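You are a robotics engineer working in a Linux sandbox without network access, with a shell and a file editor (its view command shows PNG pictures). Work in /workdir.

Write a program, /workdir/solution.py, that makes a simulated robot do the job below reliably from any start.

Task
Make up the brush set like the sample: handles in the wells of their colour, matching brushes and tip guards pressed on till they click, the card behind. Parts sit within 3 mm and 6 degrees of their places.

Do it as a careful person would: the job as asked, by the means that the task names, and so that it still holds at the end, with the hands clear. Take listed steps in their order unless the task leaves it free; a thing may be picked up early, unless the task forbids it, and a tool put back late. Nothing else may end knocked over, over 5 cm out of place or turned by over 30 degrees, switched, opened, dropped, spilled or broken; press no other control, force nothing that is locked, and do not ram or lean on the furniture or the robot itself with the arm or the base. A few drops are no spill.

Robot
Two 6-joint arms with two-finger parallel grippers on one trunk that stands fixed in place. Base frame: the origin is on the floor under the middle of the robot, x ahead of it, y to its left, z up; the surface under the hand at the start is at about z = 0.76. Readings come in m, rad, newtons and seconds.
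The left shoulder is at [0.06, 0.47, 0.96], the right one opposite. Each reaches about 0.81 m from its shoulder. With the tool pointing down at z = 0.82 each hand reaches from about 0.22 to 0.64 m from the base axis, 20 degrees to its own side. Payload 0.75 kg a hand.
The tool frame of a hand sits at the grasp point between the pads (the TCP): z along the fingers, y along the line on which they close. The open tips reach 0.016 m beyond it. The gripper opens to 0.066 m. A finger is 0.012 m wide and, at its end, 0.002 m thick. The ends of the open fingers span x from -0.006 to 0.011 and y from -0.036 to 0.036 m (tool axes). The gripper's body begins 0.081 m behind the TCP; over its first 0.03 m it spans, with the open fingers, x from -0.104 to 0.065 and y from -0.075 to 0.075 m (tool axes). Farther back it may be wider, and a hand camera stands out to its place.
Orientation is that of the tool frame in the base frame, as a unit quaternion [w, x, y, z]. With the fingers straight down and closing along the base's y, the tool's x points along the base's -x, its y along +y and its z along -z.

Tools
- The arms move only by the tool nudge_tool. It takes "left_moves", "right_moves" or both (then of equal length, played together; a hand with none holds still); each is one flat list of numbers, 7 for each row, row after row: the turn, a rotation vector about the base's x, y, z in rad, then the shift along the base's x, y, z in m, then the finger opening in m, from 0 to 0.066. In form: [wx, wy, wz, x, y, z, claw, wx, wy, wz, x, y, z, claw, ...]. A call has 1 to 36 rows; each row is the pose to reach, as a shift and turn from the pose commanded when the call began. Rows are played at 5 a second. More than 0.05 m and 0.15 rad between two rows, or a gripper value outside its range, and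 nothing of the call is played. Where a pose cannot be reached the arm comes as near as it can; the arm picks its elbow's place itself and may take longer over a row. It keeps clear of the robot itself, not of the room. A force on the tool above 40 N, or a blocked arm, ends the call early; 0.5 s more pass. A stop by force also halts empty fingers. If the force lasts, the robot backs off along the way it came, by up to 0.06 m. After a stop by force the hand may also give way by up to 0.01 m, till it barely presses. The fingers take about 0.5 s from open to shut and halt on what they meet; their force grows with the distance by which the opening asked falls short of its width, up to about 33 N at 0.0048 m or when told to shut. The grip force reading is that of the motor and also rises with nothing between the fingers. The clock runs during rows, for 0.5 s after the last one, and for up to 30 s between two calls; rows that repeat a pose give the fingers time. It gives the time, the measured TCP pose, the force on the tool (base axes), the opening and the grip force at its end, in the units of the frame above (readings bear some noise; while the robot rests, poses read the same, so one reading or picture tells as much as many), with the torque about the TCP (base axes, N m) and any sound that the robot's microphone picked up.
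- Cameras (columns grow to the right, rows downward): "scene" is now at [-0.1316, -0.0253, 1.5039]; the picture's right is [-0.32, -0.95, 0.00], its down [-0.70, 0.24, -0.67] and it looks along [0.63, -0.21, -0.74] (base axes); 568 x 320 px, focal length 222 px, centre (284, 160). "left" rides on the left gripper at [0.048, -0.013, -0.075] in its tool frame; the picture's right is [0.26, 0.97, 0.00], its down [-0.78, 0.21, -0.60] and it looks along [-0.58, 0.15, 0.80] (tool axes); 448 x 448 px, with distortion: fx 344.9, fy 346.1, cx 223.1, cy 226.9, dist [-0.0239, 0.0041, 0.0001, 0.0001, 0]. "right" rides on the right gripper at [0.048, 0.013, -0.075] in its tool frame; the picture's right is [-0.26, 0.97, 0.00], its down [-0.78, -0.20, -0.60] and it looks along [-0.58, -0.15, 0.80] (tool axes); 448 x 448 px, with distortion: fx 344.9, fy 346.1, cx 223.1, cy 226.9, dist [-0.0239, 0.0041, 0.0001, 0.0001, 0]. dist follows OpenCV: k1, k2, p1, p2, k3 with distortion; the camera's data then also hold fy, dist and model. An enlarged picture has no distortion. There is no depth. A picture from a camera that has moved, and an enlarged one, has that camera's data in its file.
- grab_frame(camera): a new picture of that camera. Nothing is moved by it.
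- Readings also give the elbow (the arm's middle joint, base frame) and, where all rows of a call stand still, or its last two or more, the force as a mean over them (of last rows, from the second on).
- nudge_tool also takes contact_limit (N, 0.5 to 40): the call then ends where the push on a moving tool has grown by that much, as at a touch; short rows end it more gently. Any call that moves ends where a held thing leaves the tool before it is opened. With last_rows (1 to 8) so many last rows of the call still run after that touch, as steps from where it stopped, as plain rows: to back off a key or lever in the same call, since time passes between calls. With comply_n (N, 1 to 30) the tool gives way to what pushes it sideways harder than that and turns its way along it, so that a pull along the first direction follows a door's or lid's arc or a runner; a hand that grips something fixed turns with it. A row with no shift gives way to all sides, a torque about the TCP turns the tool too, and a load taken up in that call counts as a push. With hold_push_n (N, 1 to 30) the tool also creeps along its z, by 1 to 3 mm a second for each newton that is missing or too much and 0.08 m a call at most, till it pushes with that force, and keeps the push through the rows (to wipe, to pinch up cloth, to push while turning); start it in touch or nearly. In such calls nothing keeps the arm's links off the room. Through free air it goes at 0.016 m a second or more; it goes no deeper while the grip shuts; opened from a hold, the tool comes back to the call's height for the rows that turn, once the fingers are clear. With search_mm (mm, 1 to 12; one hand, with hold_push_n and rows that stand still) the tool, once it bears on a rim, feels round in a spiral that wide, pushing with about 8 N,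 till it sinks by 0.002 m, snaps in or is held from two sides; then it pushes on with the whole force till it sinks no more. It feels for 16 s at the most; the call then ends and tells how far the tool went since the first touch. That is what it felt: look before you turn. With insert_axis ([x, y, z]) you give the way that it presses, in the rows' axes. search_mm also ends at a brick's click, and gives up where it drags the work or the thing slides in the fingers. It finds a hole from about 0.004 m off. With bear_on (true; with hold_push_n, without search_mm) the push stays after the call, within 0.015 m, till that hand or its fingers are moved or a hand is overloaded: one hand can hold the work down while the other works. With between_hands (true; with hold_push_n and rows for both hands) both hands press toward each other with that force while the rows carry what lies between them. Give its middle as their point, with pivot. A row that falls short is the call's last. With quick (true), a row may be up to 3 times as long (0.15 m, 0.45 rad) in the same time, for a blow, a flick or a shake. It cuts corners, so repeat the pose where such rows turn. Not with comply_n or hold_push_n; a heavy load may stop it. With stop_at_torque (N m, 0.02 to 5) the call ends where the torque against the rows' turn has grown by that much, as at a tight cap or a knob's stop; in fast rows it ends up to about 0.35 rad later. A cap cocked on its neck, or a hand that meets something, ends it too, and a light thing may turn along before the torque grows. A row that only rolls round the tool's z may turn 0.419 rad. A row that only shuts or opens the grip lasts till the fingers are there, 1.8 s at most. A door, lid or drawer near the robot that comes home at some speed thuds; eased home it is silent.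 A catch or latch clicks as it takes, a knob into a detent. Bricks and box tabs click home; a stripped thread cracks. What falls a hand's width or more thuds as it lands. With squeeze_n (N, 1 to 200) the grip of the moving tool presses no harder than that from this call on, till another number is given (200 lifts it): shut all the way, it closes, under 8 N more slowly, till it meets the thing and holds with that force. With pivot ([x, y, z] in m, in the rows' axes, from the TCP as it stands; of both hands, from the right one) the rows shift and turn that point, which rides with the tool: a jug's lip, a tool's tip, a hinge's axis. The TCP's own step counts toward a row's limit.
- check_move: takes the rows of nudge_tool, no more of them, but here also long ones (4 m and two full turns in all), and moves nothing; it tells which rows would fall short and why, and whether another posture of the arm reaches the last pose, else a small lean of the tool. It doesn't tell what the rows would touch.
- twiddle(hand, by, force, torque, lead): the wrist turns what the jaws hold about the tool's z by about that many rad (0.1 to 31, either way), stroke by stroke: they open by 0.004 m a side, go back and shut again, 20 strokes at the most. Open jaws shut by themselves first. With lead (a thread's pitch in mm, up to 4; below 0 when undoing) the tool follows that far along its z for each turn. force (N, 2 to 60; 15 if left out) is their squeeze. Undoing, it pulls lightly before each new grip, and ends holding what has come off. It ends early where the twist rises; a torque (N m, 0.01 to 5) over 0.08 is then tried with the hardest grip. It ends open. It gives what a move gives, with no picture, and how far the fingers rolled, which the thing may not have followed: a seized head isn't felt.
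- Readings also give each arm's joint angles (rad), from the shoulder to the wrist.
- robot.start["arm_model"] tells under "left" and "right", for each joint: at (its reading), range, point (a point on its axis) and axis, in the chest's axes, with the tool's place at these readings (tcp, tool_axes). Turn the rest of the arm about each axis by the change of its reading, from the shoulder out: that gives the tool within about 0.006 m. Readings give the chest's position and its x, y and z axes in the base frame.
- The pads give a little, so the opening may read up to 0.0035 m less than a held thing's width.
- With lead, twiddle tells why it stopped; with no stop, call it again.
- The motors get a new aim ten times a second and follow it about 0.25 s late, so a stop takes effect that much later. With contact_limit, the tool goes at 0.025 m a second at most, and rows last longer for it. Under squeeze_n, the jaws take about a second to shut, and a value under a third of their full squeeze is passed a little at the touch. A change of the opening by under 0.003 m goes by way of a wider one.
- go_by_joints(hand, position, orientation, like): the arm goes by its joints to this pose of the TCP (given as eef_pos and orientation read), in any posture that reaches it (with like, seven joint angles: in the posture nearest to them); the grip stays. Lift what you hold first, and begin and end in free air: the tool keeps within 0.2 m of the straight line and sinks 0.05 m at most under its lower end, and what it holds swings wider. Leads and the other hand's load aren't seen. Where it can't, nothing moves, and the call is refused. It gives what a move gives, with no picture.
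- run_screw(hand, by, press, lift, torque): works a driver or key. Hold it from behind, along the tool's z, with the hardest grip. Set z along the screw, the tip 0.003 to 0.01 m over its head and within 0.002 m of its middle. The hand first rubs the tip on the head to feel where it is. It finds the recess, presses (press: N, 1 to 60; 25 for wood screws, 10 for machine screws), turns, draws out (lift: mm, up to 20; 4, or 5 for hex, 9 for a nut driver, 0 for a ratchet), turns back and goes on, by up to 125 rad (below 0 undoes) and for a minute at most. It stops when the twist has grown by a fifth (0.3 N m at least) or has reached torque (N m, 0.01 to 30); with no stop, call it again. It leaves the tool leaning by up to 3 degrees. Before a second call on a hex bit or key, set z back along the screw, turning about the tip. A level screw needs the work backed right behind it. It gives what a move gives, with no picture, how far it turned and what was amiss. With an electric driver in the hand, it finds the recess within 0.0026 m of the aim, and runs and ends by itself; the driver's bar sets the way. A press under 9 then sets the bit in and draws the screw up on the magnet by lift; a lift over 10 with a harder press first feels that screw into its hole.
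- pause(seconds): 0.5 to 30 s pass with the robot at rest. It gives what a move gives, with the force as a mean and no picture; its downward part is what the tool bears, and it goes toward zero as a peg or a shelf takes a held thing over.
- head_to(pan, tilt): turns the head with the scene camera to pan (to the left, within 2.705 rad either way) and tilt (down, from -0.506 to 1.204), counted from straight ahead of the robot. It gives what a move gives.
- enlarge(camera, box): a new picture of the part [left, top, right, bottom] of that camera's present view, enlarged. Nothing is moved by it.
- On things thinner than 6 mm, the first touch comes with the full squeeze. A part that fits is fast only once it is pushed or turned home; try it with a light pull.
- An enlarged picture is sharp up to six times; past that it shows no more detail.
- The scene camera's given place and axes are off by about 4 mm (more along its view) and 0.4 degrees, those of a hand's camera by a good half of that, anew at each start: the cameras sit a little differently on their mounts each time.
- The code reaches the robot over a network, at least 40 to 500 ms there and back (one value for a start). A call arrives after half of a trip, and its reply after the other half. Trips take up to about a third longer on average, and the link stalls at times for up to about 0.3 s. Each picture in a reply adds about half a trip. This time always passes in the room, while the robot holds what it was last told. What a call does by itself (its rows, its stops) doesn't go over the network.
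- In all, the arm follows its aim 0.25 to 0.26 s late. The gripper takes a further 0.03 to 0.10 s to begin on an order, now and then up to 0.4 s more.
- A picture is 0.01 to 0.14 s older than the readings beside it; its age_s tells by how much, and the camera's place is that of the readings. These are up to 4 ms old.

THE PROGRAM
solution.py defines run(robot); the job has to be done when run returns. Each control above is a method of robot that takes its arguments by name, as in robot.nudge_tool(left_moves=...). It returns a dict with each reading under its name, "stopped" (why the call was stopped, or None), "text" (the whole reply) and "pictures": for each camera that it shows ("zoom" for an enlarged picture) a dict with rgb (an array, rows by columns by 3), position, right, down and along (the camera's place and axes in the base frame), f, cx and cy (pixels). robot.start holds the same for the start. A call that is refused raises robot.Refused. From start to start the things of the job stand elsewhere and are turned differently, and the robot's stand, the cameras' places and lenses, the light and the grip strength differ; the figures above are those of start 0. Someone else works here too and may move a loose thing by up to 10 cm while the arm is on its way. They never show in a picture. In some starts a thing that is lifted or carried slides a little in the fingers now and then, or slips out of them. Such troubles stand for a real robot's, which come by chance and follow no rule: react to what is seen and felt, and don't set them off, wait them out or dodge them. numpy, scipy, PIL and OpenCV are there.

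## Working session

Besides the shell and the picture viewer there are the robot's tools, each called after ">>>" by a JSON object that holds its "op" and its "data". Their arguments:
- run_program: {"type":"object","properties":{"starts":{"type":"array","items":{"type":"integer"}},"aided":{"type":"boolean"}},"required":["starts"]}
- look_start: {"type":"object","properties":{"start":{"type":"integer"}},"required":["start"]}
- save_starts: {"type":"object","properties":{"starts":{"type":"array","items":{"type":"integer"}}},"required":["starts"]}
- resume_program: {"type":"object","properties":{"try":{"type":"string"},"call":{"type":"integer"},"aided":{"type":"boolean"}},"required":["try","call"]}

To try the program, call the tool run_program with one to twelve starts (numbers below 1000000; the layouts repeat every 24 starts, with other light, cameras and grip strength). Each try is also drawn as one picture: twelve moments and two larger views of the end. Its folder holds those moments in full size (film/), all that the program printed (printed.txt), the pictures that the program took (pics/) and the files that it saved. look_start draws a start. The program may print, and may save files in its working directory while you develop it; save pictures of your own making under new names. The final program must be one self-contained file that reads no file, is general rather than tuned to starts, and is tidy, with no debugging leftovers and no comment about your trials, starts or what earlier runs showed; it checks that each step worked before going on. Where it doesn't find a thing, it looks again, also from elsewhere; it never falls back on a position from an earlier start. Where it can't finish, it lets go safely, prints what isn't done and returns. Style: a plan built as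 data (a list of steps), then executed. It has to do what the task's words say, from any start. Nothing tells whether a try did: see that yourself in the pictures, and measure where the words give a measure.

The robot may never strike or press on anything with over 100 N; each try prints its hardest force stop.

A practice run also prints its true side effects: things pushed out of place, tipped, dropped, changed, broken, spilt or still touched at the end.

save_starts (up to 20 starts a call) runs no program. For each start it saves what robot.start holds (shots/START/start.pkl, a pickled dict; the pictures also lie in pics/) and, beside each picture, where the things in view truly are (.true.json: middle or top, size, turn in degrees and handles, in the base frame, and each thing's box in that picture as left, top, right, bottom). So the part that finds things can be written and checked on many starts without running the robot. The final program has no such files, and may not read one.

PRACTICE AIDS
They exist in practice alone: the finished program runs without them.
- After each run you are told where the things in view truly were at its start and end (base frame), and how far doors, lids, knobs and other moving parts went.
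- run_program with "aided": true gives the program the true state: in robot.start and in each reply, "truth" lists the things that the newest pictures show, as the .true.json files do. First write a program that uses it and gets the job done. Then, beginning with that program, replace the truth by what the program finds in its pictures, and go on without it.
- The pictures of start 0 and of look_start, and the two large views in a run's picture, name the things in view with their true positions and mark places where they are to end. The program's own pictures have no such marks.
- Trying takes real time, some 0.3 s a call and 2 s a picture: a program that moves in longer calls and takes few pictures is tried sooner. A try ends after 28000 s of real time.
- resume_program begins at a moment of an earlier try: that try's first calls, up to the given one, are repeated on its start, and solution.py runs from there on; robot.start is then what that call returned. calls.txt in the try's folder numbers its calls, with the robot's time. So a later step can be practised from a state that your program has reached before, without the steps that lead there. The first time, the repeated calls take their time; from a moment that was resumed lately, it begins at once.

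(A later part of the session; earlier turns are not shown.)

```bash
cd /workdir && cat src/j_job.py
```

```text
# ---------------------------------------------------------------- handles, brushes and guards

# Grips, the best first: the height on the part, how far beyond the TCP the pads take it, the angle
# between fingers and axis, and a cost. The last ones, with the very tips, suit a part that lies.
GRIPS = {
    "handle": ((68, 4, 15, 0), (68, 4, 25, 0.2), (68, 4, 5, 0.2), (68, 4, 35, 1), (68, 4, 45, 2.5),
               (68, 9, 51, 3.5), (66, 9.5, 60, 4), (64, 8.5, 75, 5), (64, 7.5, 90, 6),
               (35, 9, 65, 7), (35, 7.5, 90, 7), (35, 9, 115, 7), (12, 11, 90, 8), (70, 11, 90, 8)),
    "brush": ((28, 7, 60, 0), (28, 7, 52, 0.5), (28, 7, 68, 0.7),
              (26, 10, 62, 1.5), (25, 11.7, 68, 2.5), (25, 11.2, 78, 3.5), (26, 12, 88, 4.5),
              (21.5, 11.5, 72, 6), (21.5, 12, 88, 7), (21.5, 12, 110, 7)),
    "guard": ((11, 10, 30, 0), (11, 10, 20, 0.2), (11, 10, 40, 0.4), (11, 10, 50, 1.5), (11, 10, 65, 3),
              (9, 12.7, 68, 4), (9, 13.2, 55, 4.5), (9, 11.7, 82, 5), (7, 11.7, 98, 7), (6, 12.7, 115, 7)),
}
ROOMS = ((0.016, 0), (0.009, 2.5), (0.0055, 6))      # how much wider than a part the fingers open, and a cost
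ENTRY = {"handle": 0.006, "brush": 0.0055, "guard": 0.004}      # so deep, a part is past the rim
PRESSES = {"handle": (4,), "brush": (5, 9, 13, 17), "guard": (3, 6, 10)}
BEARING_ERROR = 0.35 * MM
CAPTURE = 1.8 * MM          # from so far beside a mouth, the chamfers lead a part in
HEADINGS = np.arange(-180, 180, 10) * DEG
BACK, RISE = 0.055, 0.035
DETOUR = 4.0          # the cost of setting a part down and taking it anew

Carry = namedtuple("Carry", "cost arm part posture room rest", defaults=[None] * 5)


def best_aim(bias, spread, misses):
    """Where a mouth is the likeliest to be met, by an estimate and by the aims that have missed it."""
    places = bias + grid((-0.008,) * 2, (0.00825,) * 2, 0.5 * MM, 0)[..., :2]
    odds = (1 + ((places - bias) @ np.linalg.inv(spread) * (places - bias)).sum(-1) / 3) ** -2.5
    for miss in misses:
        odds *= 1 - 0.9 * np.exp(-(np.linalg.norm(places - miss, axis=-1) / CAPTURE) ** 4)
    return places.reshape(-1, 2)[cv2.GaussianBlur(odds, (0, 0), 1.5).argmax()]


class Fitter(Survey):

    # -- choosing a way

    def stances_for(self, arm, part, pose, held, room=ROOMS[0][0]):
        """Rated postures that have the part, held that way, at a pose, in any turn about its axis.

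        Where a part has given trouble more than once, each try favours other turns.
        """
        tools = [pose @ level(0, 0, 0, heading) @ inverse(held) for heading in HEADINGS]
        floor = min(pose[2, 3] if upright(pose) else part.middle(pose)[2] - part.radius, BOARD) - MM
        solids = self.solids(arm, [part, self.near_seat(part, pose, 0.02) and self.base(part)], floor, PARK)
        near = arm.target if arm.held else np.array([0, 0, 0, 0, 0.5, 0])
        whim = np.clip(part.troubles - 1, 0, 2) * (1 + np.cos(3 * HEADINGS + 2.4 * part.troubles))
        return sorted(((cost + 0.25 * norm((q - near)[3:]) + whim[index], q) for cost, index, q in
                       stances(arm, tools, solids, 2 * part.radius + room, BACK, RISE)), key=cost_of)

    def carry_for(self, part, start, goal, limit):
        """The easiest way to bring a part from one pose to another, if it costs under limit."""
        best = Carry(limit)
        for arm, (height, depth, tilt, cost) in product(self.arms.values(), GRIPS[part.kind]):
            if cost < best.cost and (upright(start) or tilt > 50):
                axes = tool_axes(0, tilt * DEG)
                held = inverse(frame(axes, UP * height * MM - axes @ (PAD_MIDDLE, 0, depth * MM)))
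                for (leaving, _), (room, tight) in product(self.stances_for(arm, part, goal, held)[:1], ROOMS):
                    if cost + leaving + tight < best.cost:
                        for taking, q in self.stances_for(arm, part, start, held, room)[:1]:
                            best = min(best, Carry(cost + leaving + tight + taking, arm, part, q, room), key=cost_of)
        return best

    def rests(self, part, standing):
        """Poses in which a part may stand, or else lie, on the bare spots and short of the bench's edge."""
        if standing:
            poses = [level(*spot) for spot in self.spots if part.kind != "brush"]
        else:
            poses = [lying(part, yaw * DEG) for yaw in (180, 135, 225, 90, 270, 45, 315, 0)]
            poses = [shifted(pose, (spot - part.middle(pose)) * (1, 1, 0)) for spot in self.spots for pose in poses]
        spheres, things = part.spheres(), self.things([part])
        placed = [(pose, carry(pose, spheres[None, :, :3])) for pose in poses]
        return [pose for pose, centres in placed if gaps(things, centres, spheres[:, 3]) > 5 * MM
                and centres[..., 0].min() > SHARED_AREA[0][0] - 0.022]

    def detour(self, part, rest, limit):
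        """The easiest way to bring a part to a rest, with the cost of fitting it from there."""
        second = self.carry_for(part, rest, self.seat(part), limit - DETOUR)
        first = self.carry_for(part, part.pose, rest, limit - DETOUR - second.cost)
        return first._replace(cost=first.cost + second.cost + DETOUR, rest=rest) if first.arm else Carry(limit)

    def choose(self, parts):
        """The easiest way to fit one of some parts, at once or by way of a bare spot; or None."""
        best = Carry(45.0)
        for part in parts:
            best = min(best, self.carry_for(part, part.pose, self.seat(part), best.cost), key=cost_of)
        for (standing, good_enough), part in product(((True, DETOUR + 2.5), (False, DETOUR + 16)), parts):
            if best.cost > good_enough and self.carry_for(part, part.pose, part.pose, 2 * best.cost).arm:
                for rest in self.rests(part, standing):
                    if best.cost > good_enough and norm((part.pose - rest)[:2, 3]) > 0.03:
                        best = min(best, self.detour(part, rest, best.cost), key=cost_of)
        self.note("plan", best.arm and best.part.name, best.arm and best.arm.side, best.cost, best.posture, best.room, best.rest is not None and best.rest[:3, 2:].T)
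        return best if best.arm else None

    # -- taking and leaving

    def rest_on_floor(self, part):
        """Uses that a loose, upright part stands either on a board or on the table."""
        floor = min((BOARD, TABLE), key=lambda z: abs(z - part.pose[2, 3]))
        if upright(part.pose) and abs(floor - part.pose[2, 3]) < 8 * MM:
            gain = part.spread[:, 2] / (part.spread[2, 2] + (1.5 * MM) ** 2)
            part.pose = twisted(part.pose, gain * (floor - part.pose[2, 3]))
            part.spread = part.spread - np.outer(gain, part.spread[2])

    def grasp(self, arm, part, q, room):
        tool = arm.forward(q)
        grasp, back = inverse(part.pose) @ tool, -tool[:3, 2]
        self.travel(arm, arm.posture_near(shifted(tool, back * BACK), q), 2 * part.radius + room + MM)
        if self.sight(arm, part, upright_spread(4 * MM, MM, 0.5 * DEG)) < 0.6 and not part.troubles:
            raise Setback(f"the {part.name} does not look as it should")
        self.rest_on_floor(part)
        arm.settle(shifted(part.pose @ grasp, back * 0.014), back, 1.2 * MM, 3)
        self.sight(arm, part, upright_spread(0.5 * MM, 0.5 * MM, 0.2 * DEG))
        self.note_socket(part)
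        arm.glide(part.pose @ grasp, 0.2)
        self.state(arm, "at")
        self.shut_on(arm, part)

    def shut_on(self, arm, part):
        arm.grip(0)
        self.state(arm, "shut")
        self.check_grip(arm, part)
        arm.held, arm.taken_at = (part, inverse(arm.pose) @ part.pose), (part.pose, arm.target)
        part.sunk = 0.0

    def lift(self, arm):
        arm.glide(shifted(arm.forward(arm.target), UP * RISE), 0.3)
        self.state(arm, "up")

    def let_go(self, arm, room=0.014, back=BACK):
        part, held = arm.held
        part.pose, part.spread = arm.pose @ held, upright_spread(1.5 * MM, 2 * MM, DEG)
        arm.rest()
        arm.play([arm.target] * 2)
        arm.grip(2 * part.radius + room)
        arm.held = None
        self.back_off(arm, -arm.forward(arm.target)[:3, 2] * back)

    def back_off(self, arm, by):
        """Moves a hand by a shift, or by as much of it as the arm can reach."""
        for share in (1, 0.6, 0.3):
            way = arm.line(arm.target, shifted(arm.forward(arm.target), by * share))
            if way:
                return arm.follow(way, 0.5)

    def set_down(self, arm, rest, q):
        """Leaves the held part at rest on a board or, if it meets none there, on the table."""
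        part = arm.held[0]
        tool = axis_onto(arm.forward(q), arm.held[1], rest)
        self.travel(arm, reach(arm, shifted(tool, UP * 0.025), q))
        self.sight_held(arm)
        for lower in (0, BOARD - TABLE):
            arm.glide(axis_onto(tool, arm.held[1], shifted(rest, -UP * (lower + 4.5 * MM))), 0.12)
            self.state(arm, "down")
            if (rest - arm.pose @ arm.held[1])[2, 3] < lower + 2.3 * MM:
                break
        self.let_go(arm)
        self.sight(arm, part, 0)

    # -- lining a held part up with its mouth

    def stand_off(self, arm, q, points, seen):
        """A posture near q from which the hand's camera sees some points past what the hand holds, or None."""
        (part, held), tool, eye = arm.held, arm.forward(q), self.eye(arm.side)
        away = unit((tool[:3, 0] - tool[:3, 2]) * [1, 1, 0])
        solids, load, rated = self.solids(arm), self.load(arm), []
        for shift in [away * a + tool[:3, 1] * b + UP * c for a in (0, 0.03, 0.06, 0.1)
                      for b in (0, -0.025, 0.025, -0.045, 0.045) for c in (0, 0.04)]:
            further = arm.posture_near(shifted(tool, shift), q)
            if further is not None and clearance(arm, further, solids, arm.width, load) > 8 * MM:
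                there = arm.forward(further)
                eye.pose = there @ arm.mount
                view = self.screened(eye.behind(finger_bodies(there, arm.width) + part.bodies(there @ held)),
                                     points.mean(0), [part, *seen])
                hidden = 1 - view.shows(view.project(points), 10).mean()
                if hidden < 0.9:
                    rated.append((hidden + 4 * norm(shift) + 0.3 * norm(further - q), further))
        self.note("stand off", len(rated), min(rated, key=cost_of, default=[None])[0])
        return min(rated, key=cost_of)[1] if rated else None

    def sight_mouth(self, arm, pic, doubt):
        """Measures, in a picture from a hand's camera, what the part in that hand goes on."""
        part = arm.held[0]
        if part.kind == "handle":
            self.move_stand(self.fit_stand(pic))
        else:
            self.sight(arm, self.base(part), upright_spread(doubt, doubt / 3, 0.1 * DEG), pic)

    def look_ahead(self, arm, q):
        """Measures the mouth with the camera of the hand that holds the part; tells whether that could be done."""
        part = arm.held[0]
        rim = (circle(0.02, (0, 0, 0), 12) if part.kind == "handle" else
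               np.vstack([circle(0.013, (0, 0, z), 6) for z in (-0.03, 0, 0.01)]))
        post = self.stand_off(arm, q, carry(self.mouth(part), rim), [self.base(part)])
        if post is None:
            return False
        self.travel(arm, post)
        pic = self.picture(arm.side)
        self.sight_held(arm, pic)
        try:
            self.sight_mouth(arm, pic, 2.5 * MM)
        except Setback:
            if not part.troubles:
                raise
            return False
        return True

    def bring(self, arm, q):
        """Brings the held part over its mouth; gives the spread of where that is."""
        part, tool = arm.held[0], arm.forward(q)

        def hover(gap):
            return reach(arm, axis_onto(tool, arm.held[1], shifted(self.mouth(part), UP * gap)), q)

        seen = part.kind != "guard" and self.look_ahead(arm, hover(0.02))
        self.travel(arm, hover(0.012))
        pic = self.picture(arm.side) if part.kind == "brush" else None
        self.sight_held(arm, pic)
        if pic and seen:
            with suppress(Setback):
                self.sight_mouth(arm, pic, 0.4 * MM)
        return np.eye(2) * (0.5 * MM if seen else 2.5 * MM) ** 2

    def watch_post(self, arm, spread, shunned):
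        """Where the other hand sees a held part and its base from the side that tells the most.

        Returns the posture and the direction across that view, or None.
        """
        (part, held), watcher = arm.held, self.other(arm)
        pose, well, eye = arm.pose @ held, self.stand @ level(*WELLS[part.colour]), self.eye(watcher.side)
        own = [p for p in self.parts.values() if p.colour == part.colour and p.fitted] + [part]
        marks = [carry(pose, np.vstack([circle(part.radius, (0, 0, z), 8) for z in (0.002, 0.012)])),
                 carry(well, np.vstack([circle(0.01, (0, 0, z), 8) for z in (0, 0.025, 0.05)]))]
        rated = []
        for cost, q in self.viewpoints(watcher, (pose[:3, 3] + well[:3, 3]) / 2 + UP * 0.01, 0.3,
                                       range(-70, 71, 10), (30, 45, 60)):
            tool = watcher.forward(q)
            eye.pose = tool @ watcher.mount
            view = eye.behind(finger_bodies(tool, FULL_OPEN) + hand_bodies(arm.pose)
                              + [near_finger(arm, eye.pose[:3, 3])])
            shown = [self.screened(view, m.mean(0), own).shows(view.project(m), 10).mean() for m in marks]
            across = unit(np.cross(UP, pose[:3, 3] - eye.pose[:3, 3]))[:2]
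            after = np.linalg.inv(np.linalg.inv(spread) + np.outer(across, across) / BEARING_ERROR ** 2)
            if shown[0] > 0.35 and shown[1] > 0.6 and all(abs(across @ way) < np.cos(7 * DEG) for way in shunned):
                rated.append((np.sqrt(np.trace(after)) / MM + 0.1 * cost + 0.03 * norm(q - watcher.target)
                              - 0.3 * sum(shown), q, across))
        return min(rated, key=cost_of)[1:] if rated else None

    def watch(self, arm, bias, spread):
        """Measures with the other hand's camera how far a held part is beside its base's axis.

        Returns the updated bias, which is added to the mouth's place, and its spread; or None.
        """
        (part, held), side = arm.held, self.other(arm).side
        well, loose = level(*WELLS[part.colour]), upright_spread(3 * MM, 2 * MM, 0.7 * DEG)
        if part.kind == "handle":
            base = self.fit_stand(self.picture(side)) @ well
        else:
            handle = self.parts["handle", part.colour]
            pic = self.picture(side, carry(self.stand @ well, [(0, 0, -0.02), (0, 0, 0.09)]), 4)
            found = self.fit(pic, self.stem(part.colour), handle.pose, loose, handle.sunk)
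            if not found:
                raise Setback(f"the {handle.name} is not where it was")
            base = found.pose
        pose = arm.pose @ held
        pic = self.picture(side, part.surround(pose, 0.018), 4)
        eye = pic.pose[:3, 3]
        seen = self.fit(pic, part, pose, loose, 0, [near_finger(arm, eye)])
        if not seen or seen.share < 0.55:
            return None
        across = unit(np.cross(base[:3, 2], base[:3, 3] - eye))
        beside = across @ (seen.pose[:3, 3] - eye)
        surprise = across @ (pose - self.mouth(part))[:3, 3] - across[:2] @ bias - beside
        gain = spread @ across[:2] / (across[:2] @ spread @ across[:2] + BEARING_ERROR ** 2)
        self.note("watch", across[:2] * 10, "beside", beside / MM, "surprise", surprise / MM, (bias + gain * surprise) / MM)
        return bias + gain * surprise, spread - np.outer(gain, across[:2] @ spread)

    # -- putting it in

    def sunk(self, arm):
        """How far the held part has gone into its mouth."""
        part, held = arm.held
        return (self.mouth(part) - arm.pose @ held)[2, 3]

    def enter(self, arm, over):
        """Lowers the held part by steps; tells whether it goes in rather than bears on the rim."""
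        kind = arm.held[0].kind
        for depth in ENTRY[kind] + np.array([0, 3, 6]) * MM:
            arm.glide(over(-depth), 0.1)
            self.state(arm, "enter")
            if self.sunk(arm) > ENTRY[kind]:
                if SEATS[kind][2] - self.sunk(arm) > 3 * MM:
                    arm.glide(over(-SEATS[kind][2]), 0.15)
                    self.state(arm, "down")
                return True
            if self.sunk(arm) < depth - 3.5 * MM and arm.reading("contact_force")[2] > 5:
                break
        return False

    def press_home(self, arm, clicks):
        """Presses the held part down, harder and harder till it clicks."""
        part = arm.held[0]
        for force in PRESSES[part.kind]:
            if self.link.clicks == clicks:
                arm.press(force, self.seat(part)[:3, 3])
                self.state(arm, f"press {force}")
        arm.press(0, self.seat(part)[:3, 3])

    def narrow_down(self, arm, bias, spread, shunned):
        """Lets the other hand watch from several sides, till the way to the mouth is known well enough."""
        for _ in range(4):
            post = self.watch_post(arm, spread, shunned) if np.trace(spread) > (0.9 * MM) ** 2 else None
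            if post is None:
                break
            self.travel(self.other(arm), post[0], FULL_OPEN, 0.025)
            seen = self.watch(arm, bias, spread)
            if seen:
                bias, spread = seen
            else:
                shunned.append(post[1])
        return bias, spread

    def insert(self, arm, q):
        """Puts the held part into its mouth; each miss makes it look again and aim elsewhere."""
        part, tool, misses, shunned = arm.held[0], arm.forward(q), [], []
        bias, spread, clicks = np.zeros(2), self.bring(arm, q), self.link.clicks

        def over(gap):
            return axis_onto(tool, arm.held[1], shifted(self.mouth(part), np.r_[aim, gap]))

        for attempt in range(8):
            bias, spread = self.narrow_down(arm, bias, spread, shunned)
            aim = best_aim(bias, spread, misses)
            arm.settle(over(0.004), UP, 0.8 * MM, 7)
            self.state(arm, "over")
            misses.append((arm.pose @ arm.held[1] - self.mouth(part))[:2, 3])
            try:
                if self.enter(arm, over):
                    self.press_home(arm, clicks)
            except Stopped:
                self.check_grip(arm, part)
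            if self.sunk(arm) > WELL_DEPTH - 5 * MM if part.kind == "handle" else self.link.clicks > clicks:
                return self.leave_fitted(arm)
            if part.kind == "brush" and self.sunk(arm) > 9 * MM:
                return self.leave_for_new_grip(arm)
            arm.glide(over(0.014), 0.3)
            self.sight_held(arm)
            spread = spread + np.eye(2) * (0.4 * MM * min(attempt + 1, 3)) ** 2
        raise Setback(f"the {part.name} does not go in")

    def leave_fitted(self, arm):
        """Lets a part go in its place and looks whether it stays there."""
        part = arm.held[0]
        part.fitted, part.sunk = True, HIDDEN_WHEN_FITTED[part.kind]
        self.let_go(arm)
        self.sight(arm, part, 0)
        self.note("fitted", part.name, twist_to(self.seat(part), part.pose) / UNITS)
        if not self.near_seat(part, part.pose, 0.008):
            raise Setback(f"the {part.name} did not stay in its place")

    def leave_for_new_grip(self, arm):
        """Leaves a brush standing in its handle, where the fingers bear on that before it is home."""
        part = arm.held[0]
        part.sunk = HIDDEN_WHEN_FITTED[part.kind]
        self.let_go(arm)
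        self.sight(arm, part, 0)

    def set_aside(self, arm, planned=None):
        """Leaves the held part in a planned rest or else in the first one that the hand can get at."""
        part, held = arm.held
        for rest in [planned] * (planned is not None) + self.rests(part, True) + self.rests(part, False):
            for _, q in self.stances_for(arm, part, rest, held)[:1]:
                return self.set_down(arm, rest, q)
        raise Setback(f"the {arm.side} hand cannot bring the {part.name} anywhere")

    def put_away(self, arm):
        """Leaves what a hand holds on a bare spot or, if it cannot stand there, where it was taken."""
        if arm.held[0].kind in ("handle", "guard"):
            with suppress(Setback):
                self.set_aside(arm)
        if arm.held:
            self.put_back(arm)

    def put_back(self, arm):
        """Feels the held part back into the place that it was taken from."""
        home, q = arm.taken_at
        tool = home @ inverse(arm.held[1])
        self.travel(arm, reach(arm, shifted(tool, UP * RISE), q))
        for aside in (0, 1.5, -1.5, 3, -3, 4.5, -4.5):
            aim = shifted(tool, tool[:3, 1] * aside * MM)
            arm.settle(shifted(aim, UP * 0.018))
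            arm.glide(shifted(aim, UP * 0.007), 0.1)
            self.state(arm, "back")
            if (arm.pose - tool)[2, 3] < 0.011:
                break
        with suppress(Stopped):
            arm.glide(aim, 0.15, contact_limit=12)
        self.let_go(arm)

    def deliver(self, arm, rest):
        """Brings the held part into its place or, if that is planned or has to be, to a bare spot."""
        part, held = arm.held
        direct = self.stances_for(arm, part, self.seat(part), held)
        if rest is None and direct and direct[0][0] < 30:
            self.insert(arm, direct[0][1])
        else:
            self.set_aside(arm, rest)

    def fit_next(self, kind):
        """Does the next thing toward having all parts of a kind in their places."""
        arm, rest = self.holder(), None
        if arm and arm.held[0].kind != kind:
            return self.put_away(arm)
        if arm is None:
            loose = self.loose([kind])
            known = [part for part in loose if part.pose is not None]
            plan = self.choose([part for part in known if not part.doubtful])
            if plan is None:
                if any(part.doubtful for part in known):
                    return self.inspect(next(part for part in known if part.doubtful))
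                if len(known) < len(loose):
                    return self.search([part for part in loose if part.pose is None])
                known[0].troubles += 1
                raise Setback(f"no hand can get at the {known[0].name}")
            arm, rest, self.at_work = plan.arm, plan.rest, plan.part
            self.park(self.other(arm))
            self.grasp(arm, plan.part, plan.posture, plan.room)
            if kind != "handle" and self.near_seat(plan.part, plan.part.pose, 0.008):
                self.press_home(arm, self.link.clicks)
                return self.leave_fitted(arm)
            self.lift(arm)
            self.sight_held(arm)
        self.at_work = arm.held[0]
        self.deliver(arm, rest)
```

```bash
cd /workdir && cat src/k_card.py src/l_plan.py; cat dev/hooks.py
```

```text
# ---------------------------------------------------------------- the card

# The card is taken near an end, clear of the brushes, and as low as can be, since it may slide in the
# fingers. Grips: the height on the card, the tilts of the fingers, and a cost.
CARD_GRIP_X = 0.074
CARD_GRIPS = ((0.07, (45, 55, 65, 78), 0), (0.086, (35, 45, 55, 65), 0.2),
              (0.094, (30, 35, 45, 55), 1), (0.102, (25, 30, 35, 45, 55), 3))
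CARD_OPENING = 0.032

# Places of the card's lower corner under the hand: mm toward the slot's far end, behind the slot and
# above the ledge; then the degrees by which the far corner is raised.
CARD_WAITING, CARD_POISED = (0, 20, 22, 0), (5, 6, 10, 5)
CARD_ENTERING = ((5, 6, 2, 5),                           # just over the ledge
                 (5, -4.5, 1.5, 5),                      # against the step
                 (5, -3, -3.5, 5))                       # down it into the slot
CARD_SINKING = ((5, -1, -7, 5), (-3.5, 0, -7, 5),        # against the slot's near end
                (-2, 0, -14, 2.5), (-1.5, 0, -SLOT_DEPTH / MM, 0))
CARD_AIMS = ((0, 0, 0), (-2, -2, 1.5), (0, 2, -1.5), (3, -4, 0), (0, 0, -3), (0, -2, 3))      # for further tries


def flat_in_grip(held):
    """A card's pose in the tool frame, set into the plane between the pads."""
    normal = np.array([0, np.sign(held[1, 1]), 0])
    grip = carry(inverse(held), (0, 0, 0)) * (1, 0, 1)
    axes = turn(turn_between(held[:3, 1], normal)) @ held[:3, :3]
    return frame(axes, -axes @ grip)


def swung(pose, pivot, angle):
    """A pose turned about the line on which the fingers close."""
    return pivot @ frame(about(1, angle)) @ inverse(pivot) @ pose


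def find_band(pic, pose, pivot):
    """Of the poses that a held card may have swung and slid to, the one that has the band's colour there."""
    xs, zs = np.linspace(-0.082, 0.082, 24), np.linspace(Card.BAND + 3 * MM, Card.HIGH[2] - 3 * MM, 5)
    inside = [(x, 0, z) for x in xs for z in zs[[0, -1]]] + [(x, 0, z) for x in xs[[0, -1]] for z in zs]
    outside = [(x, 0, z) for x in xs for z in zs[[0, -1]] + (-7 * MM, 7 * MM)]
    outside += [(x, 0, z) for x in (-0.089, 0.089) for z in zs]
    slides = grid((-0.015, -0.045), (0.016, 0.01), 2.5 * MM, 0).reshape(-1, 3)[:, [0, 2, 1]]
    votes, signs = np.clip(vividness(pic.values, None) / 0.7, 0, 1) - 0.4, np.repeat([1, -1], len(inside))
    rated = []
    for angle in np.arange(-30, 31, 2) * DEG:
        turned = swung(pose, pivot, angle)
        pixels = pic.project(carry(turned, slides[:, None] + (inside + outside)))
        match = (pic.at(votes, pixels) * pic.shows(pixels) * signs).sum(1)
        match -= 50 * np.linalg.norm(slides, axis=1) + 3 * abs(angle)
        rated.append((-match.max(), turned @ level(*slides[match.argmax()])))
    return min(rated, key=cost_of)[1]


class CardFitter(Fitter):

    def card_picture(self, camera, pose, margin, mend=np.eye(4)):
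        """A picture of the card's place, with what hides it marked; mend corrects the camera's place."""
        pic, holder = self.picture(camera, self.card.surround(pose, margin), 6), self.holder()
        pic.pose = mend @ pic.pose
        pic = self.screened(pic, carry(pose, UP * 0.06), [self.card])
        return pic.behind(finger_bodies(holder.pose, 0.008) + hand_bodies(holder.pose)) if holder else pic

    def sight_card(self, pic, choices, spread, sides=True, least=0.4):
        """The card's pose as a picture shows it; each of the choices is a list of poses to begin from."""
        borders = self.card.borders(sides)
        pose, _, share = max((fit_edges(pic, snap_to_edges(pic, poses, spread, borders), spread, borders, 1.5 * MM)
                              for poses in choices), key=lambda fit: fit[2])
        self.drawn(pic, pose, borders, f"card {share:.2f}")
        if share < least:
            raise Setback("the card is not where it should be")
        return pose

    def sight_standing_card(self, pic):
        ray = unit(carry(self.card.pose, UP * 0.07) - pic.pose[:3, 3])
        turns = [level(0, 0, 0, yaw * DEG) for yaw in (0, -2, 2, -4, 4, -6, -8)]
        choices = [shifted(self.card.pose, ray * depth * MM) @ turns for depth in (0, -7, 7, -14, 14)]
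        return self.sight_card(pic, choices, np.diag((np.array([6, 6, 4, 0.7, 0.7, 2]) * UNITS) ** 2), least=0.7)

    def card_view(self, arm, poses, other_at):
        """A posture in which a hand's camera sees the card's edges in each of some poses."""
        middle, eye, rated = carry(poses[0], UP * 0.05), self.eye(arm.side), []
        corners = np.array([(-0.085, 0, 0.02), (-0.085, 0, 0.115), (0.085, 0, 0.115), (0.085, 0, 0.02)])
        edges = np.linspace(corners[:-1], corners[1:], 24).transpose(1, 0, 2)
        other = self.other(arm).forward(other_at)
        for cost, q in self.viewpoints(arm, middle, 0.3, range(-70, 71, 10), (15, 30, 45, 60), other_at):
            tool = arm.forward(q)
            eye.pose = tool @ arm.mount
            view = self.screened(eye.behind(finger_bodies(tool, FULL_OPEN) + hand_bodies(other)), middle, [self.card])
            left, top, right = np.min([[view.shows(view.project(carry(pose, edge)), 10).mean() for edge in edges]
                                       for pose in poses], 0)
            facing = abs(unit(middle - eye.pose[:3, 3]) @ poses[0][:3, 1])
            rated.append((0.1 * cost - 2 * top - max(left, right) - 0.5 * min(left, right) - 4 * min(facing, 0.7), q))
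        if not rated:
            raise Setback("the card cannot be looked at")
        return min(rated, key=cost_of)[1]

    def card_stances(self, arm, grasp):
        solids = self.solids(arm, [self.card], BOARD, PARK)
        return stances(arm, [self.seat(self.card) @ grasp], solids, 0.004, RISE, 0.02)

    def choose_card_grip(self):
        """The arm and the posture with which the card is the easiest to take and to bring to the slot."""
        plans = []
        for arm, end, (height, tilts, cost) in product(self.arms.values(), (1, -1), CARD_GRIPS):
            solids = self.solids(arm, [self.card], BOARD, PARK)
            for tilt in tilts:
                axes = tool_axes(np.pi * (end > 0), tilt * DEG)
                grasp = frame(axes, (CARD_GRIP_X * end, 0, height) - axes @ (PAD_MIDDLE, 0, 0.007))
                for taking, _, q in stances(arm, [self.card.pose @ grasp], solids, CARD_OPENING, 0, 0.04):
                    plans += [(cost + taking + leaving + 0.2 * norm((q - there)[3:]), arm, q)
                              for leaving, _, there in self.card_stances(arm, grasp)]
        if not plans:
            raise Setback("no hand can bring the card to the slot")
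        self.note("plan card", *min(plans, key=cost_of)[::2])
        return min(plans, key=cost_of)[1:]

    def take_card(self, arm, q):
        card = self.card
        grasp = inverse(card.pose) @ arm.forward(q)
        self.park(self.other(arm))
        self.travel(arm, self.card_view(arm, [card.pose], PARK), FULL_OPEN)
        card.pose = self.sight_standing_card(self.card_picture(arm.side, card.pose, 0.03))
        self.note("card", card.pose[:3, 3], "grasp", grasp[:3, 3] / MM, np.arccos(-grasp[2, 2]) / DEG)
        tool = card.pose @ grasp
        self.travel(arm, reach(arm, shifted(tool, UP * (card.HIGH[2] + 0.022 - grasp[2, 3])), q), CARD_OPENING)
        arm.settle(shifted(tool, UP * 0.012), UP, 1.2 * MM, 3)
        arm.glide(tool, 0.2)
        self.state(arm, "at")
        self.shut_on(arm, card)
        arm.held = card, flat_in_grip(arm.held[1])
        self.lift(arm)
        self.back_off(arm, UP * 0.02)

    def sight_held_card(self, arm, mend, sides):
        """Measures with the other hand's camera how the card sits in the fingers, where it can swing and slide.

        Gives the heights of its lower corners over the slot's floor.
        """
        card, held = arm.held
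        self.check_grip(arm, card)
        pivot, pose = arm.pose @ level(PAD_MIDDLE, 0, 0.01), arm.pose @ held
        pic = self.card_picture(self.other(arm).side, pose, 0.02, mend)
        if sides:
            pose = find_band(pic, pose, pivot)
            self.note("band", twist_to(inverse(self.stand) @ arm.pose @ held, inverse(self.stand) @ pose) / UNITS)
        poses = [swung(pose, pivot, angle * DEG) for angle in sorted(np.arange(-9, 10, 1.5), key=abs)]
        swing = np.r_[np.cross(pivot[:3, 1], (pose - pivot)[:3, 3]), pivot[:3, 1]] * 1.5 * DEG
        loose = np.kron(np.eye(2), pose[:3, :3]) * UNITS * ((2.5, 1.5, 2.5, 0.5, 1, 1) if sides else
                                                            (0.3, 0.3, 2, 0.3, 0.3, 0.3))
        seen = self.sight_card(pic, [poses], loose @ loose.T + np.outer(swing, swing), sides)
        self.note("card seen", twist_to(inverse(self.stand) @ poses[0], inverse(self.stand) @ seen) / UNITS,
                  "off seat", twist_to(np.eye(4), inverse(self.seat(card)) @ seen) / UNITS)
        arm.held = card, flat_in_grip(inverse(arm.pose) @ seen)
        return self.corner_heights(seen)

    def corner_heights(self, pose):
        return carry(inverse(self.seat(self.card)) @ pose, [(-0.085, 0, 0), (0.085, 0, 0)])[:, 2]

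    def sight_set(self, arm):
        """Measures the stand anew with a hand's camera, if that sees enough of it."""
        with suppress(Setback):
            self.move_stand(self.fit_set(self.picture(arm.side), self.stand))

    def slot_card(self, arm):
        """Feels the card's near corner into the slot and to its end, then swings the rest down."""
        card, watcher = self.card, self.other(arm)
        end = np.sign(inverse(arm.held[1])[0, 3])
        corner = np.array([end * 0.085, 0, 0])

        def card_at(place, aim=(0, 0, 0)):
            toward, behind, above = np.add(place[:3], aim) * MM
            raised = frame(about(1, end * place[3] * DEG), corner + (-end * toward, behind, above))
            return self.mouth(card) @ raised @ level(*-corner)

        def move(places, aim=(0, 0, 0)):
            for place in places:
                arm.glide(card_at(place, aim) @ inverse(arm.held[1]), 0.1)
                self.state(arm, f"card {place} {(carry(inverse(self.mouth(card)) @ arm.pose @ arm.held[1], corner) - corner).round(4) / MM}")

        def corner_within(behind, depth):
            _, y, z = carry(inverse(self.mouth(card)) @ self.pose_of(card), corner)
            return y < behind and z < -depth

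        self.check_grip(arm, card)
        found = self.card_stances(arm, inverse(arm.held[1]))
        if not found:
            raise Setback("the card cannot be brought to the slot as it is held")
        near = min(found, key=lambda stance: stance[0] + 0.2 * norm(stance[2] - arm.target))[2]
        waiting = reach(arm, card_at(CARD_WAITING) @ inverse(arm.held[1]), near)
        post = self.card_view(watcher, [card_at(CARD_WAITING), self.seat(card)], waiting)
        self.travel(watcher, post, FULL_OPEN, 0.025)
        watched = self.fit_set(self.picture(watcher.side), self.stand)
        if self.way_to(arm, waiting, arm.opening, 0.012) is None:
            self.park(watcher)
        self.travel(arm, waiting, margin=0.012)
        if norm(watcher.target - post) > 0.01:
            self.travel(watcher, post, FULL_OPEN, 0.025)
        self.sight_set(arm)
        mend = self.stand @ inverse(watched)          # makes the watcher's view agree with the holder's
        for aim in CARD_AIMS:
            self.sight_held_card(arm, mend, True)
            move([CARD_WAITING, CARD_POISED], aim)
            arm.settle(card_at(CARD_POISED, aim) @ inverse(arm.held[1]), UP, MM, 4)
            move(CARD_ENTERING, aim)
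            if corner_within(5 * MM, -2 * MM):
                move(CARD_SINKING[:1], aim)
            if corner_within(5 * MM, 3.5 * MM):
                move(CARD_SINKING[1:], np.multiply(aim, (1, 0.5, 0)))
                if self.sight_held_card(arm, mend, False).max() < SLOT_DEPTH - 8 * MM:
                    break
            self.back_off(arm, UP * (0.012 + max(0, (self.mouth(card) - self.pose_of(card))[2, 3] + 0.008)))
            move([CARD_WAITING])
            self.sight_set(arm)
        else:
            raise Setback("the card does not go into the slot")
        move(CARD_SINKING[-1:], (1, 0, 0))
        self.let_go(arm, 0.009, RISE)
        card.pose, card.sunk = self.seat(card), HIDDEN_WHEN_FITTED["card"]
        self.check_card(watcher, mend)

    def check_card(self, arm, mend):
        """Looks whether the card is down in the slot at both ends."""
        seat = self.seat(self.card)
        poses = [seat @ level(0, 0, abs(lean) * 0.085) @ frame(about(1, lean))
                 for lean in np.array([0, 2, -2, 5, -5]) * DEG]
        pic = self.card_picture(arm.side, seat, 0.02, mend)
        seen = self.sight_card(pic, [poses], upright_spread(MM, 3 * MM, DEG), False)
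        self.note("card corners", self.corner_heights(seen) / MM)
        self.card.fitted = bool(np.abs(self.corner_heights(seen)).max() < 5 * MM)

    def fit_card(self):
        """Does the next thing toward having the card in the slot."""
        card = self.at_work = self.card
        if self.holder():
            return self.slot_card(self.holder())
        if card.pose is None:
            return self.search([card])
        if self.near_seat(card, card.pose, 0.01):
            left = self.arms["left"]
            self.park(self.other(left))
            self.travel(left, self.card_view(left, [card.pose], PARK), FULL_OPEN, 0.025)
            self.check_card(left, np.eye(4))
        if not card.fitted:
            self.take_card(*self.choose_card_grip())
# ---------------------------------------------------------------- the plan

class Job(CardFitter):

    def all_fitted(self, kind):
        return all(part.fitted for part in self.parts.values() if part.kind == kind)

    def recover(self):
        """After a setback: takes stock of what the hands hold and gets them out of harm's way."""
        part, self.at_work = self.at_work, None
        if part:
            part.troubles += 1
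        for arm in self.arms.values():
            arm.lose_aim()
            if arm.held and not arm.grips:
                arm.held[0].pose, arm.held = self.pose_of(arm.held[0]), None
            if not arm.held and arm.opening == 0:
                arm.grip(arm.width + 0.016)
            if norm(arm.target - PARK) > 0.2:
                self.back_off(arm, (UP if arm.held else -arm.pose[:3, 2]) * RISE)
            if arm.held and arm.held[0].troubles % 3 == 0:
                self.put_away(arm)

    def leave_off(self):
        """Ends with empty hands that are clear of the work."""
        for arm in self.arms.values():
            for _ in range(3):
                try:
                    if arm.held:
                        self.put_away(arm)
                    self.park(arm)
                except Exception as trouble:
                    print(trouble)
                    arm.lose_aim()


Step = namedtuple("Step", "task act is_done arguments")

PLAN = [
    Step("learn where the hands truly are", Job.calibrate_arms, lambda job: job.calibrated, ()),
    Step("put the handles into the wells of their colour", Job.fit_next, Job.all_fitted, ("handle",)),
    Step("press the brushes into the handles", Job.fit_next, Job.all_fitted, ("brush",)),
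    Step("press the tip guards onto the brushes", Job.fit_next, Job.all_fitted, ("guard",)),
    Step("stand the card in the slot behind them", Job.fit_card, lambda job: job.card.fitted, ()),
]
MOST_ACTS, MOST_SETBACKS = 80, 16


def steps_left(job):
    return [step for step in PLAN if not step.is_done(job, *step.arguments)]


def run(robot):
    """Works through the plan. After each step and each setback it looks anew at what is left to do."""
    job, step, setbacks, shaken = Job(robot), None, 0, False
    for _ in range(MOST_ACTS):
        try:
            if shaken:
                shaken = False
                job.recover()
            if step not in steps_left(job):
                job.survey()
                if not steps_left(job):
                    break
                step = steps_left(job)[0]
            step.act(job, *step.arguments)
        except Exception as trouble:
            print(trouble)
            step, setbacks, shaken = None, setbacks + 1, True
            if setbacks >= MOST_SETBACKS:
                break
    job.leave_off()
    for step in steps_left(job):
        print("not done:", step.task)
import os,sys,types,pickle,glob,re,traceback,time
NAMES={'thin nylon brush':('brush','red'),'slim nylon brush':('brush','yellow'),'medium nylon brush':('brush','green'),'thick nylon brush':('brush','blue')}
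for c in COLOURS: NAMES[c+' handle']=('handle',c); NAMES[c+' tip guard']=('guard',c)
def fmt(x):
    if isinstance(x,np.ndarray): return '['+','.join(('%.4f' if x.size==3 and .7<x[2]<1.2 and abs(x[:2]).max()<.8 and x[0]>.15 else '%.1f')%v for v in x.ravel())+']'
    if isinstance(x,(float,np.floating)): return '%.4g'%x
    return str(x)
BaseJob=Job
class Job(BaseJob):
    def __init__(s,robot):
        f=robot.start['time_s']>1 and find_checkpoint(robot)
        if f:
            register(); d,start,clicks=pickle.load(open(f,'rb')); s.__dict__.update(d)
            s.link=Link(robot); s.link.start=start; s.link.clicks=clicks
            for a in s.arms.values(): a.link=s.link
        else: BaseJob.__init__(s,robot); s.calls=0
        s.logf=open('log.txt','w'); s.n=0; os.makedirs('fits',exist_ok=True); os.makedirs('raw',exist_ok=True)
        inner=s.link.call; globals()['JOB']=s
        def call(name,**a):
            s.calls+=1; r=inner(name,**a)
            extra=[l for l in r['text'].split('\n') if not l.startswith(('left_','right_','chest','head pan','time_s','left joints','right joints','truth'))]
            if name not in('enlarge','grab_frame','head_to') and (r.get('stopped') or any(extra)): s.note('  >',name,r.get('stopped'),' | '.join(extra)[:300])
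            return r
        s.link.call=call; s.link.trace=s.note
    def note(s,*w): sys.modules['builtins'].print('%6.1f #%d'%(s.link.reply['time_s'],s.calls),*[fmt(x) for x in w],file=s.logf,flush=True)
    def drawn(s,pic,pose,borders,label):
        s.n+=1; k=2
        im=cv2.resize(pic.rgb,None,fx=k,fy=k,interpolation=cv2.INTER_CUBIC)
        for c in cv2.findContours(pic.covered,cv2.RETR_EXTERNAL,cv2.CHAIN_APPROX_SIMPLE)[0]: cv2.polylines(im,[c*k],True,(255,0,255),1)
        if borders:
          for _,a,b in borders(pic,pose):
            for p in np.clip((pic.project(carry(pose,a))+.5)*k-.5,-9999,9999): cv2.circle(im,(int(p[0]*16),int(p[1]*16)),16,(255,255,255),-1,cv2.LINE_AA,4)
        cv2.putText(im,f'{s.n} #{s.calls} {label}',(5,40),0,.8,(0,255,255),2)
        cv2.imwrite(f'fits/{s.n:03d}_{s.calls}.jpg',im[...,::-1])
        d=dict(pic.__dict__); d.pop('values'); d['masks']={}; d['rgb']=cv2.imencode('.png',d['rgb'])[1]; d['covered']=cv2.imencode('.png',d['covered'])[1]
        pickle.dump((d,pose,label),open(f'raw/{s.n:03d}_{s.calls}.pkl','wb'))
    def state(s,a,tag):
        x=''
        if a.held and s.near_seat(a.held[0],a.pose@a.held[1],.05): x='off '+fmt(((a.pose@a.held[1])[:3,3]-s.mouth(a.held[0])[:3,3])/MM+0.0001)
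        s.note(' ',tag,'e',twist_to(a.forward(a.target),a.pose)[:3]/MM,'w%.1f'%(a.width/MM),'F',np.array(a.reading('contact_force')),x)
    def checkpoint(s):
        register(); link=s.link; keep={k:s.__dict__.pop(k) for k in('logf','link')}
        for a in s.arms.values(): a.link=None
        pickle.dump((s.__dict__,link.start,link.clicks),open(f'ck_{s.calls}.pkl','wb'))
        s.__dict__.update(keep)
        for a in s.arms.values(): a.link=link
        s.note('CHECKPOINT')
    def survey(s): s.checkpoint(); s.note('SURVEY'); BaseJob.survey(s)
    def choose(s,parts): s.checkpoint(); return BaseJob.choose(s,parts)
    def slot_card(s,arm): s.checkpoint(); return BaseJob.slot_card(s,arm)
def register():
    m=sys.modules[Arm.__module__]=types.ModuleType(Arm.__module__); m.__dict__.update(globals())
def print(*w):
    tb=sys.exc_info()[2]
    JOB.note('TROUBLE',*w,'@',tb and '>'.join(f.name for f in traceback.extract_tb(tb)[1:]))
    sys.modules['builtins'].print(*[str(x)[:70] for x in w])
def find_checkpoint(robot):
    for f in sorted(glob.glob('/workdir/runs/*/ck_*.pkl'),reverse=True):
        n=int(re.findall(r'ck_(\d+)',f)[0])
        try: T=[float(l.split()[0]) for l in open(os.path.dirname(f)+'/log.txt') if f'#{n} CHECKPOINT' in l]
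        except OSError: continue
        if T and abs(T[0]-robot.start['time_s'])<2 and os.path.dirname(f).split('_start')[1]==os.getcwd().split('_start')[1] and f>'/workdir/runs/017':
            register(); d=pickle.load(open(f,'rb'))[0]
            if all(abs(a.target-a.offsets-np.array(robot.start[a.side+'_joint angles'])[JOINTS]).max()<.05 for a in d['arms'].values()): return f
    raise RuntimeError('no checkpoint')
```

```bash
cd /workdir && cat runs/0{25,26,27,28,29,30}_*/log.txt 2>/dev/null | grep -o "heard: [^|]*" | sort | uniq -c; grep -l "pop" runs/*/log.txt; for f in $(grep -l "heard: pop" runs/*/log.txt); do echo == $f; grep -B14 -A8 "heard: pop" $f | cut -c1-200; done
```

```text
      1 heard: pop
    288 heard: snap
     13 heard: snap 
      5 heard: thud
      1 heard: thud 
      1 heard: thud, thud
runs/023_start81/log.txt
runs/030_start161/log.txt
== runs/023_start81/log.txt
1438.4 #861   at e [1.3,-0.2,1.9] w23.5 F [-7.7,-1.9,12.5] 
1439.8 #862   shut e [2.8,-0.1,1.8] w12.5 F [-4.4,-1.6,7.7] 
1442.5 #863   up e [-0.1,0.4,0.3] w12.5 F [-1.0,0.5,-4.1] 
1442.5 #864 held yellow brush [1.3,0.4,-0.5,-0.2,0.6,0.5] 0.0125 0.9626
1461.5 #868 held yellow brush [-0.4,-0.9,-0.5,-0.0,0.5,0.4] 0.0125 0.9375
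1461.5 #868 sight yellow handle [0.3974,-0.1892,0.7673] [1.3,0.9,-0.7,-0.1,-0.0,0.0] 1
1463.1 #870 held yellow brush [-0.0,0.3,0.1,0.1,-0.3,-0.3] 0.0125 0.9048
1463.1 #870 sight yellow handle [0.3971,-0.1890,0.7674] [-0.3,0.2,0.1,-0.1,0.0,-0.0] 0.9535
1465.1 #871 settle right 0 [-0.3,-0.2,-0.9] [-0.7,1.5,-0.8,-2.6,3.1,1.1] [0.0,0.0,0.0,0.0,0.0,0.0] [-1.0,-1.0,1.0,-1.0,-1.0,1.0]
1465.1 #871   over e [-0.3,-0.2,-0.9] w12.5 F [-4.4,-0.9,2.0] off [-0.3,-0.3,3.1]
1466.4 #872   enter e [0.1,0.1,-0.6] w12.5 F [-4.0,-1.4,2.7] off [0.0,-0.1,-6.2]
1467.6 #873   down e [0.4,0.4,1.4] w12.5 F [-3.4,-1.3,3.0] off [0.4,0.5,-12.6]
1468.5 #874   > nudge_tool None heard: snap
1468.5 #874   press 5 e [0.2,-1.3,0.2] w12.5 F [-3.7,-0.2,11.4] off [0.3,-1.5,-13.9]
1469.5 #875   > nudge_tool None heard: pop
1473.1 #879 sight yellow brush [0.3973,-0.1892,0.8351] [-1.0,-1.3,0.5,0.0,-0.3,-0.0] 1
1473.1 #879 fitted yellow brush [0.2,-0.4,1.8,0.6,-0.6,-80.2]
1473.1 #879 CHECKPOINT
1473.1 #879 SURVEY
1483.3 #884 stand score 3.178
1483.3 #885 set [-0.1,-0.1,0.0,-0.2,-0.2,-0.1] 0.7808
1483.3 #886 shows red handle 1
1483.3 #886 shows yellow handle 1
== runs/030_start161/log.txt
 683.0 #339 sight blue handle [0.4634,-0.2150,0.7671] [1.1,-0.5,-0.9,0.0,0.0,0.0] 0.8571
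 685.0 #341 held blue brush [-0.5,0.5,-0.0,-0.1,0.4,0.1] 0.0126 0.95
 685.0 #341 sight blue handle [0.4631,-0.2150,0.7670] [-0.3,0.0,-0.1,0.0,-0.0,-0.0] 0.8108
 687.4 #342 settle right 0 [0.9,-1.7,-2.3] [-5.1,7.1,-3.5,-4.6,2.1,-3.2] [0.0,0.0,0.0,0.0,0.0,0.0] [1.0,-1.0,1.0,-1.0,1.0,1.0]
 689.3 #343 settle right 1 [-0.4,-0.5,-2.4] [-0.1,8.1,-1.5,2.4,-2.9,-5.2] [3.5,-2.9,1.5,3.3,-1.4,0.8] [1.0,-1.0,1.0,-1.0,1.0,1.0]
 691.3 #344 settle right 2 [-1.0,0.9,-1.1] [2.9,7.1,-1.5,0.4,-2.9,-3.2] [3.8,-5.1,1.5,3.2,-0.1,2.1] [1.0,-1.0,1.0,-1.0,1.0,1.0]
 693.2 #345 settle right 3 [-0.5,0.2,0.3] [-0.1,-1.9,-0.5,-0.6,4.1,1.8] [2.8,-6.3,1.3,2.3,1.1,3.0] [1.0,-1.0,1.0,-1.0,1.0,1.0]
 693.2 #345   over e [-0.5,0.2,0.3] w12.6 F [-3.1,-0.4,4.2] off [-0.6,0.2,4.3]
 694.7 #346   enter e [-0.3,-0.1,-0.8] w12.6 F [-2.4,-1.0,4.2] off [-0.4,-0.2,-6.3]
 696.1 #347   down e [-0.0,-0.1,0.7] w12.6 F [-3.2,-1.7,5.6] off [-0.0,-0.2,-13.3]
 697.2 #348   press 5 e [-0.6,-0.4,0.2] w12.6 F [-1.0,0.6,7.8] off [-0.7,-0.3,-13.8]
 698.3 #349   press 9 e [-0.6,-0.5,-0.0] w12.6 F [-2.3,-1.3,16.2] off [-0.6,-0.4,-14.0]
 699.4 #350   > nudge_tool None heard: snap
 699.4 #350   press 13 e [-0.4,-1.3,-0.3] w12.6 F [-2.4,-1.9,17.2] off [-0.5,-1.3,-14.3]
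 701.0 #351   > nudge_tool None heard: pop
 705.0 #355 sight blue brush [0.4626,-0.2148,0.8341] [-0.6,0.3,0.4,-0.3,-0.2,-0.0] 1
 705.0 #355 fitted blue brush [-0.4,0.2,1.0,-0.5,-0.1,150.0]
 705.0 #355 CHECKPOINT
 705.0 #355 SURVEY
 713.2 #359 stand score 3.132
 713.2 #360 set [-0.6,0.2,0.7,-0.2,-0.2,0.0] 0.7932
 713.2 #361 shows red handle 1
 713.2 #361 shows yellow handle 1
```

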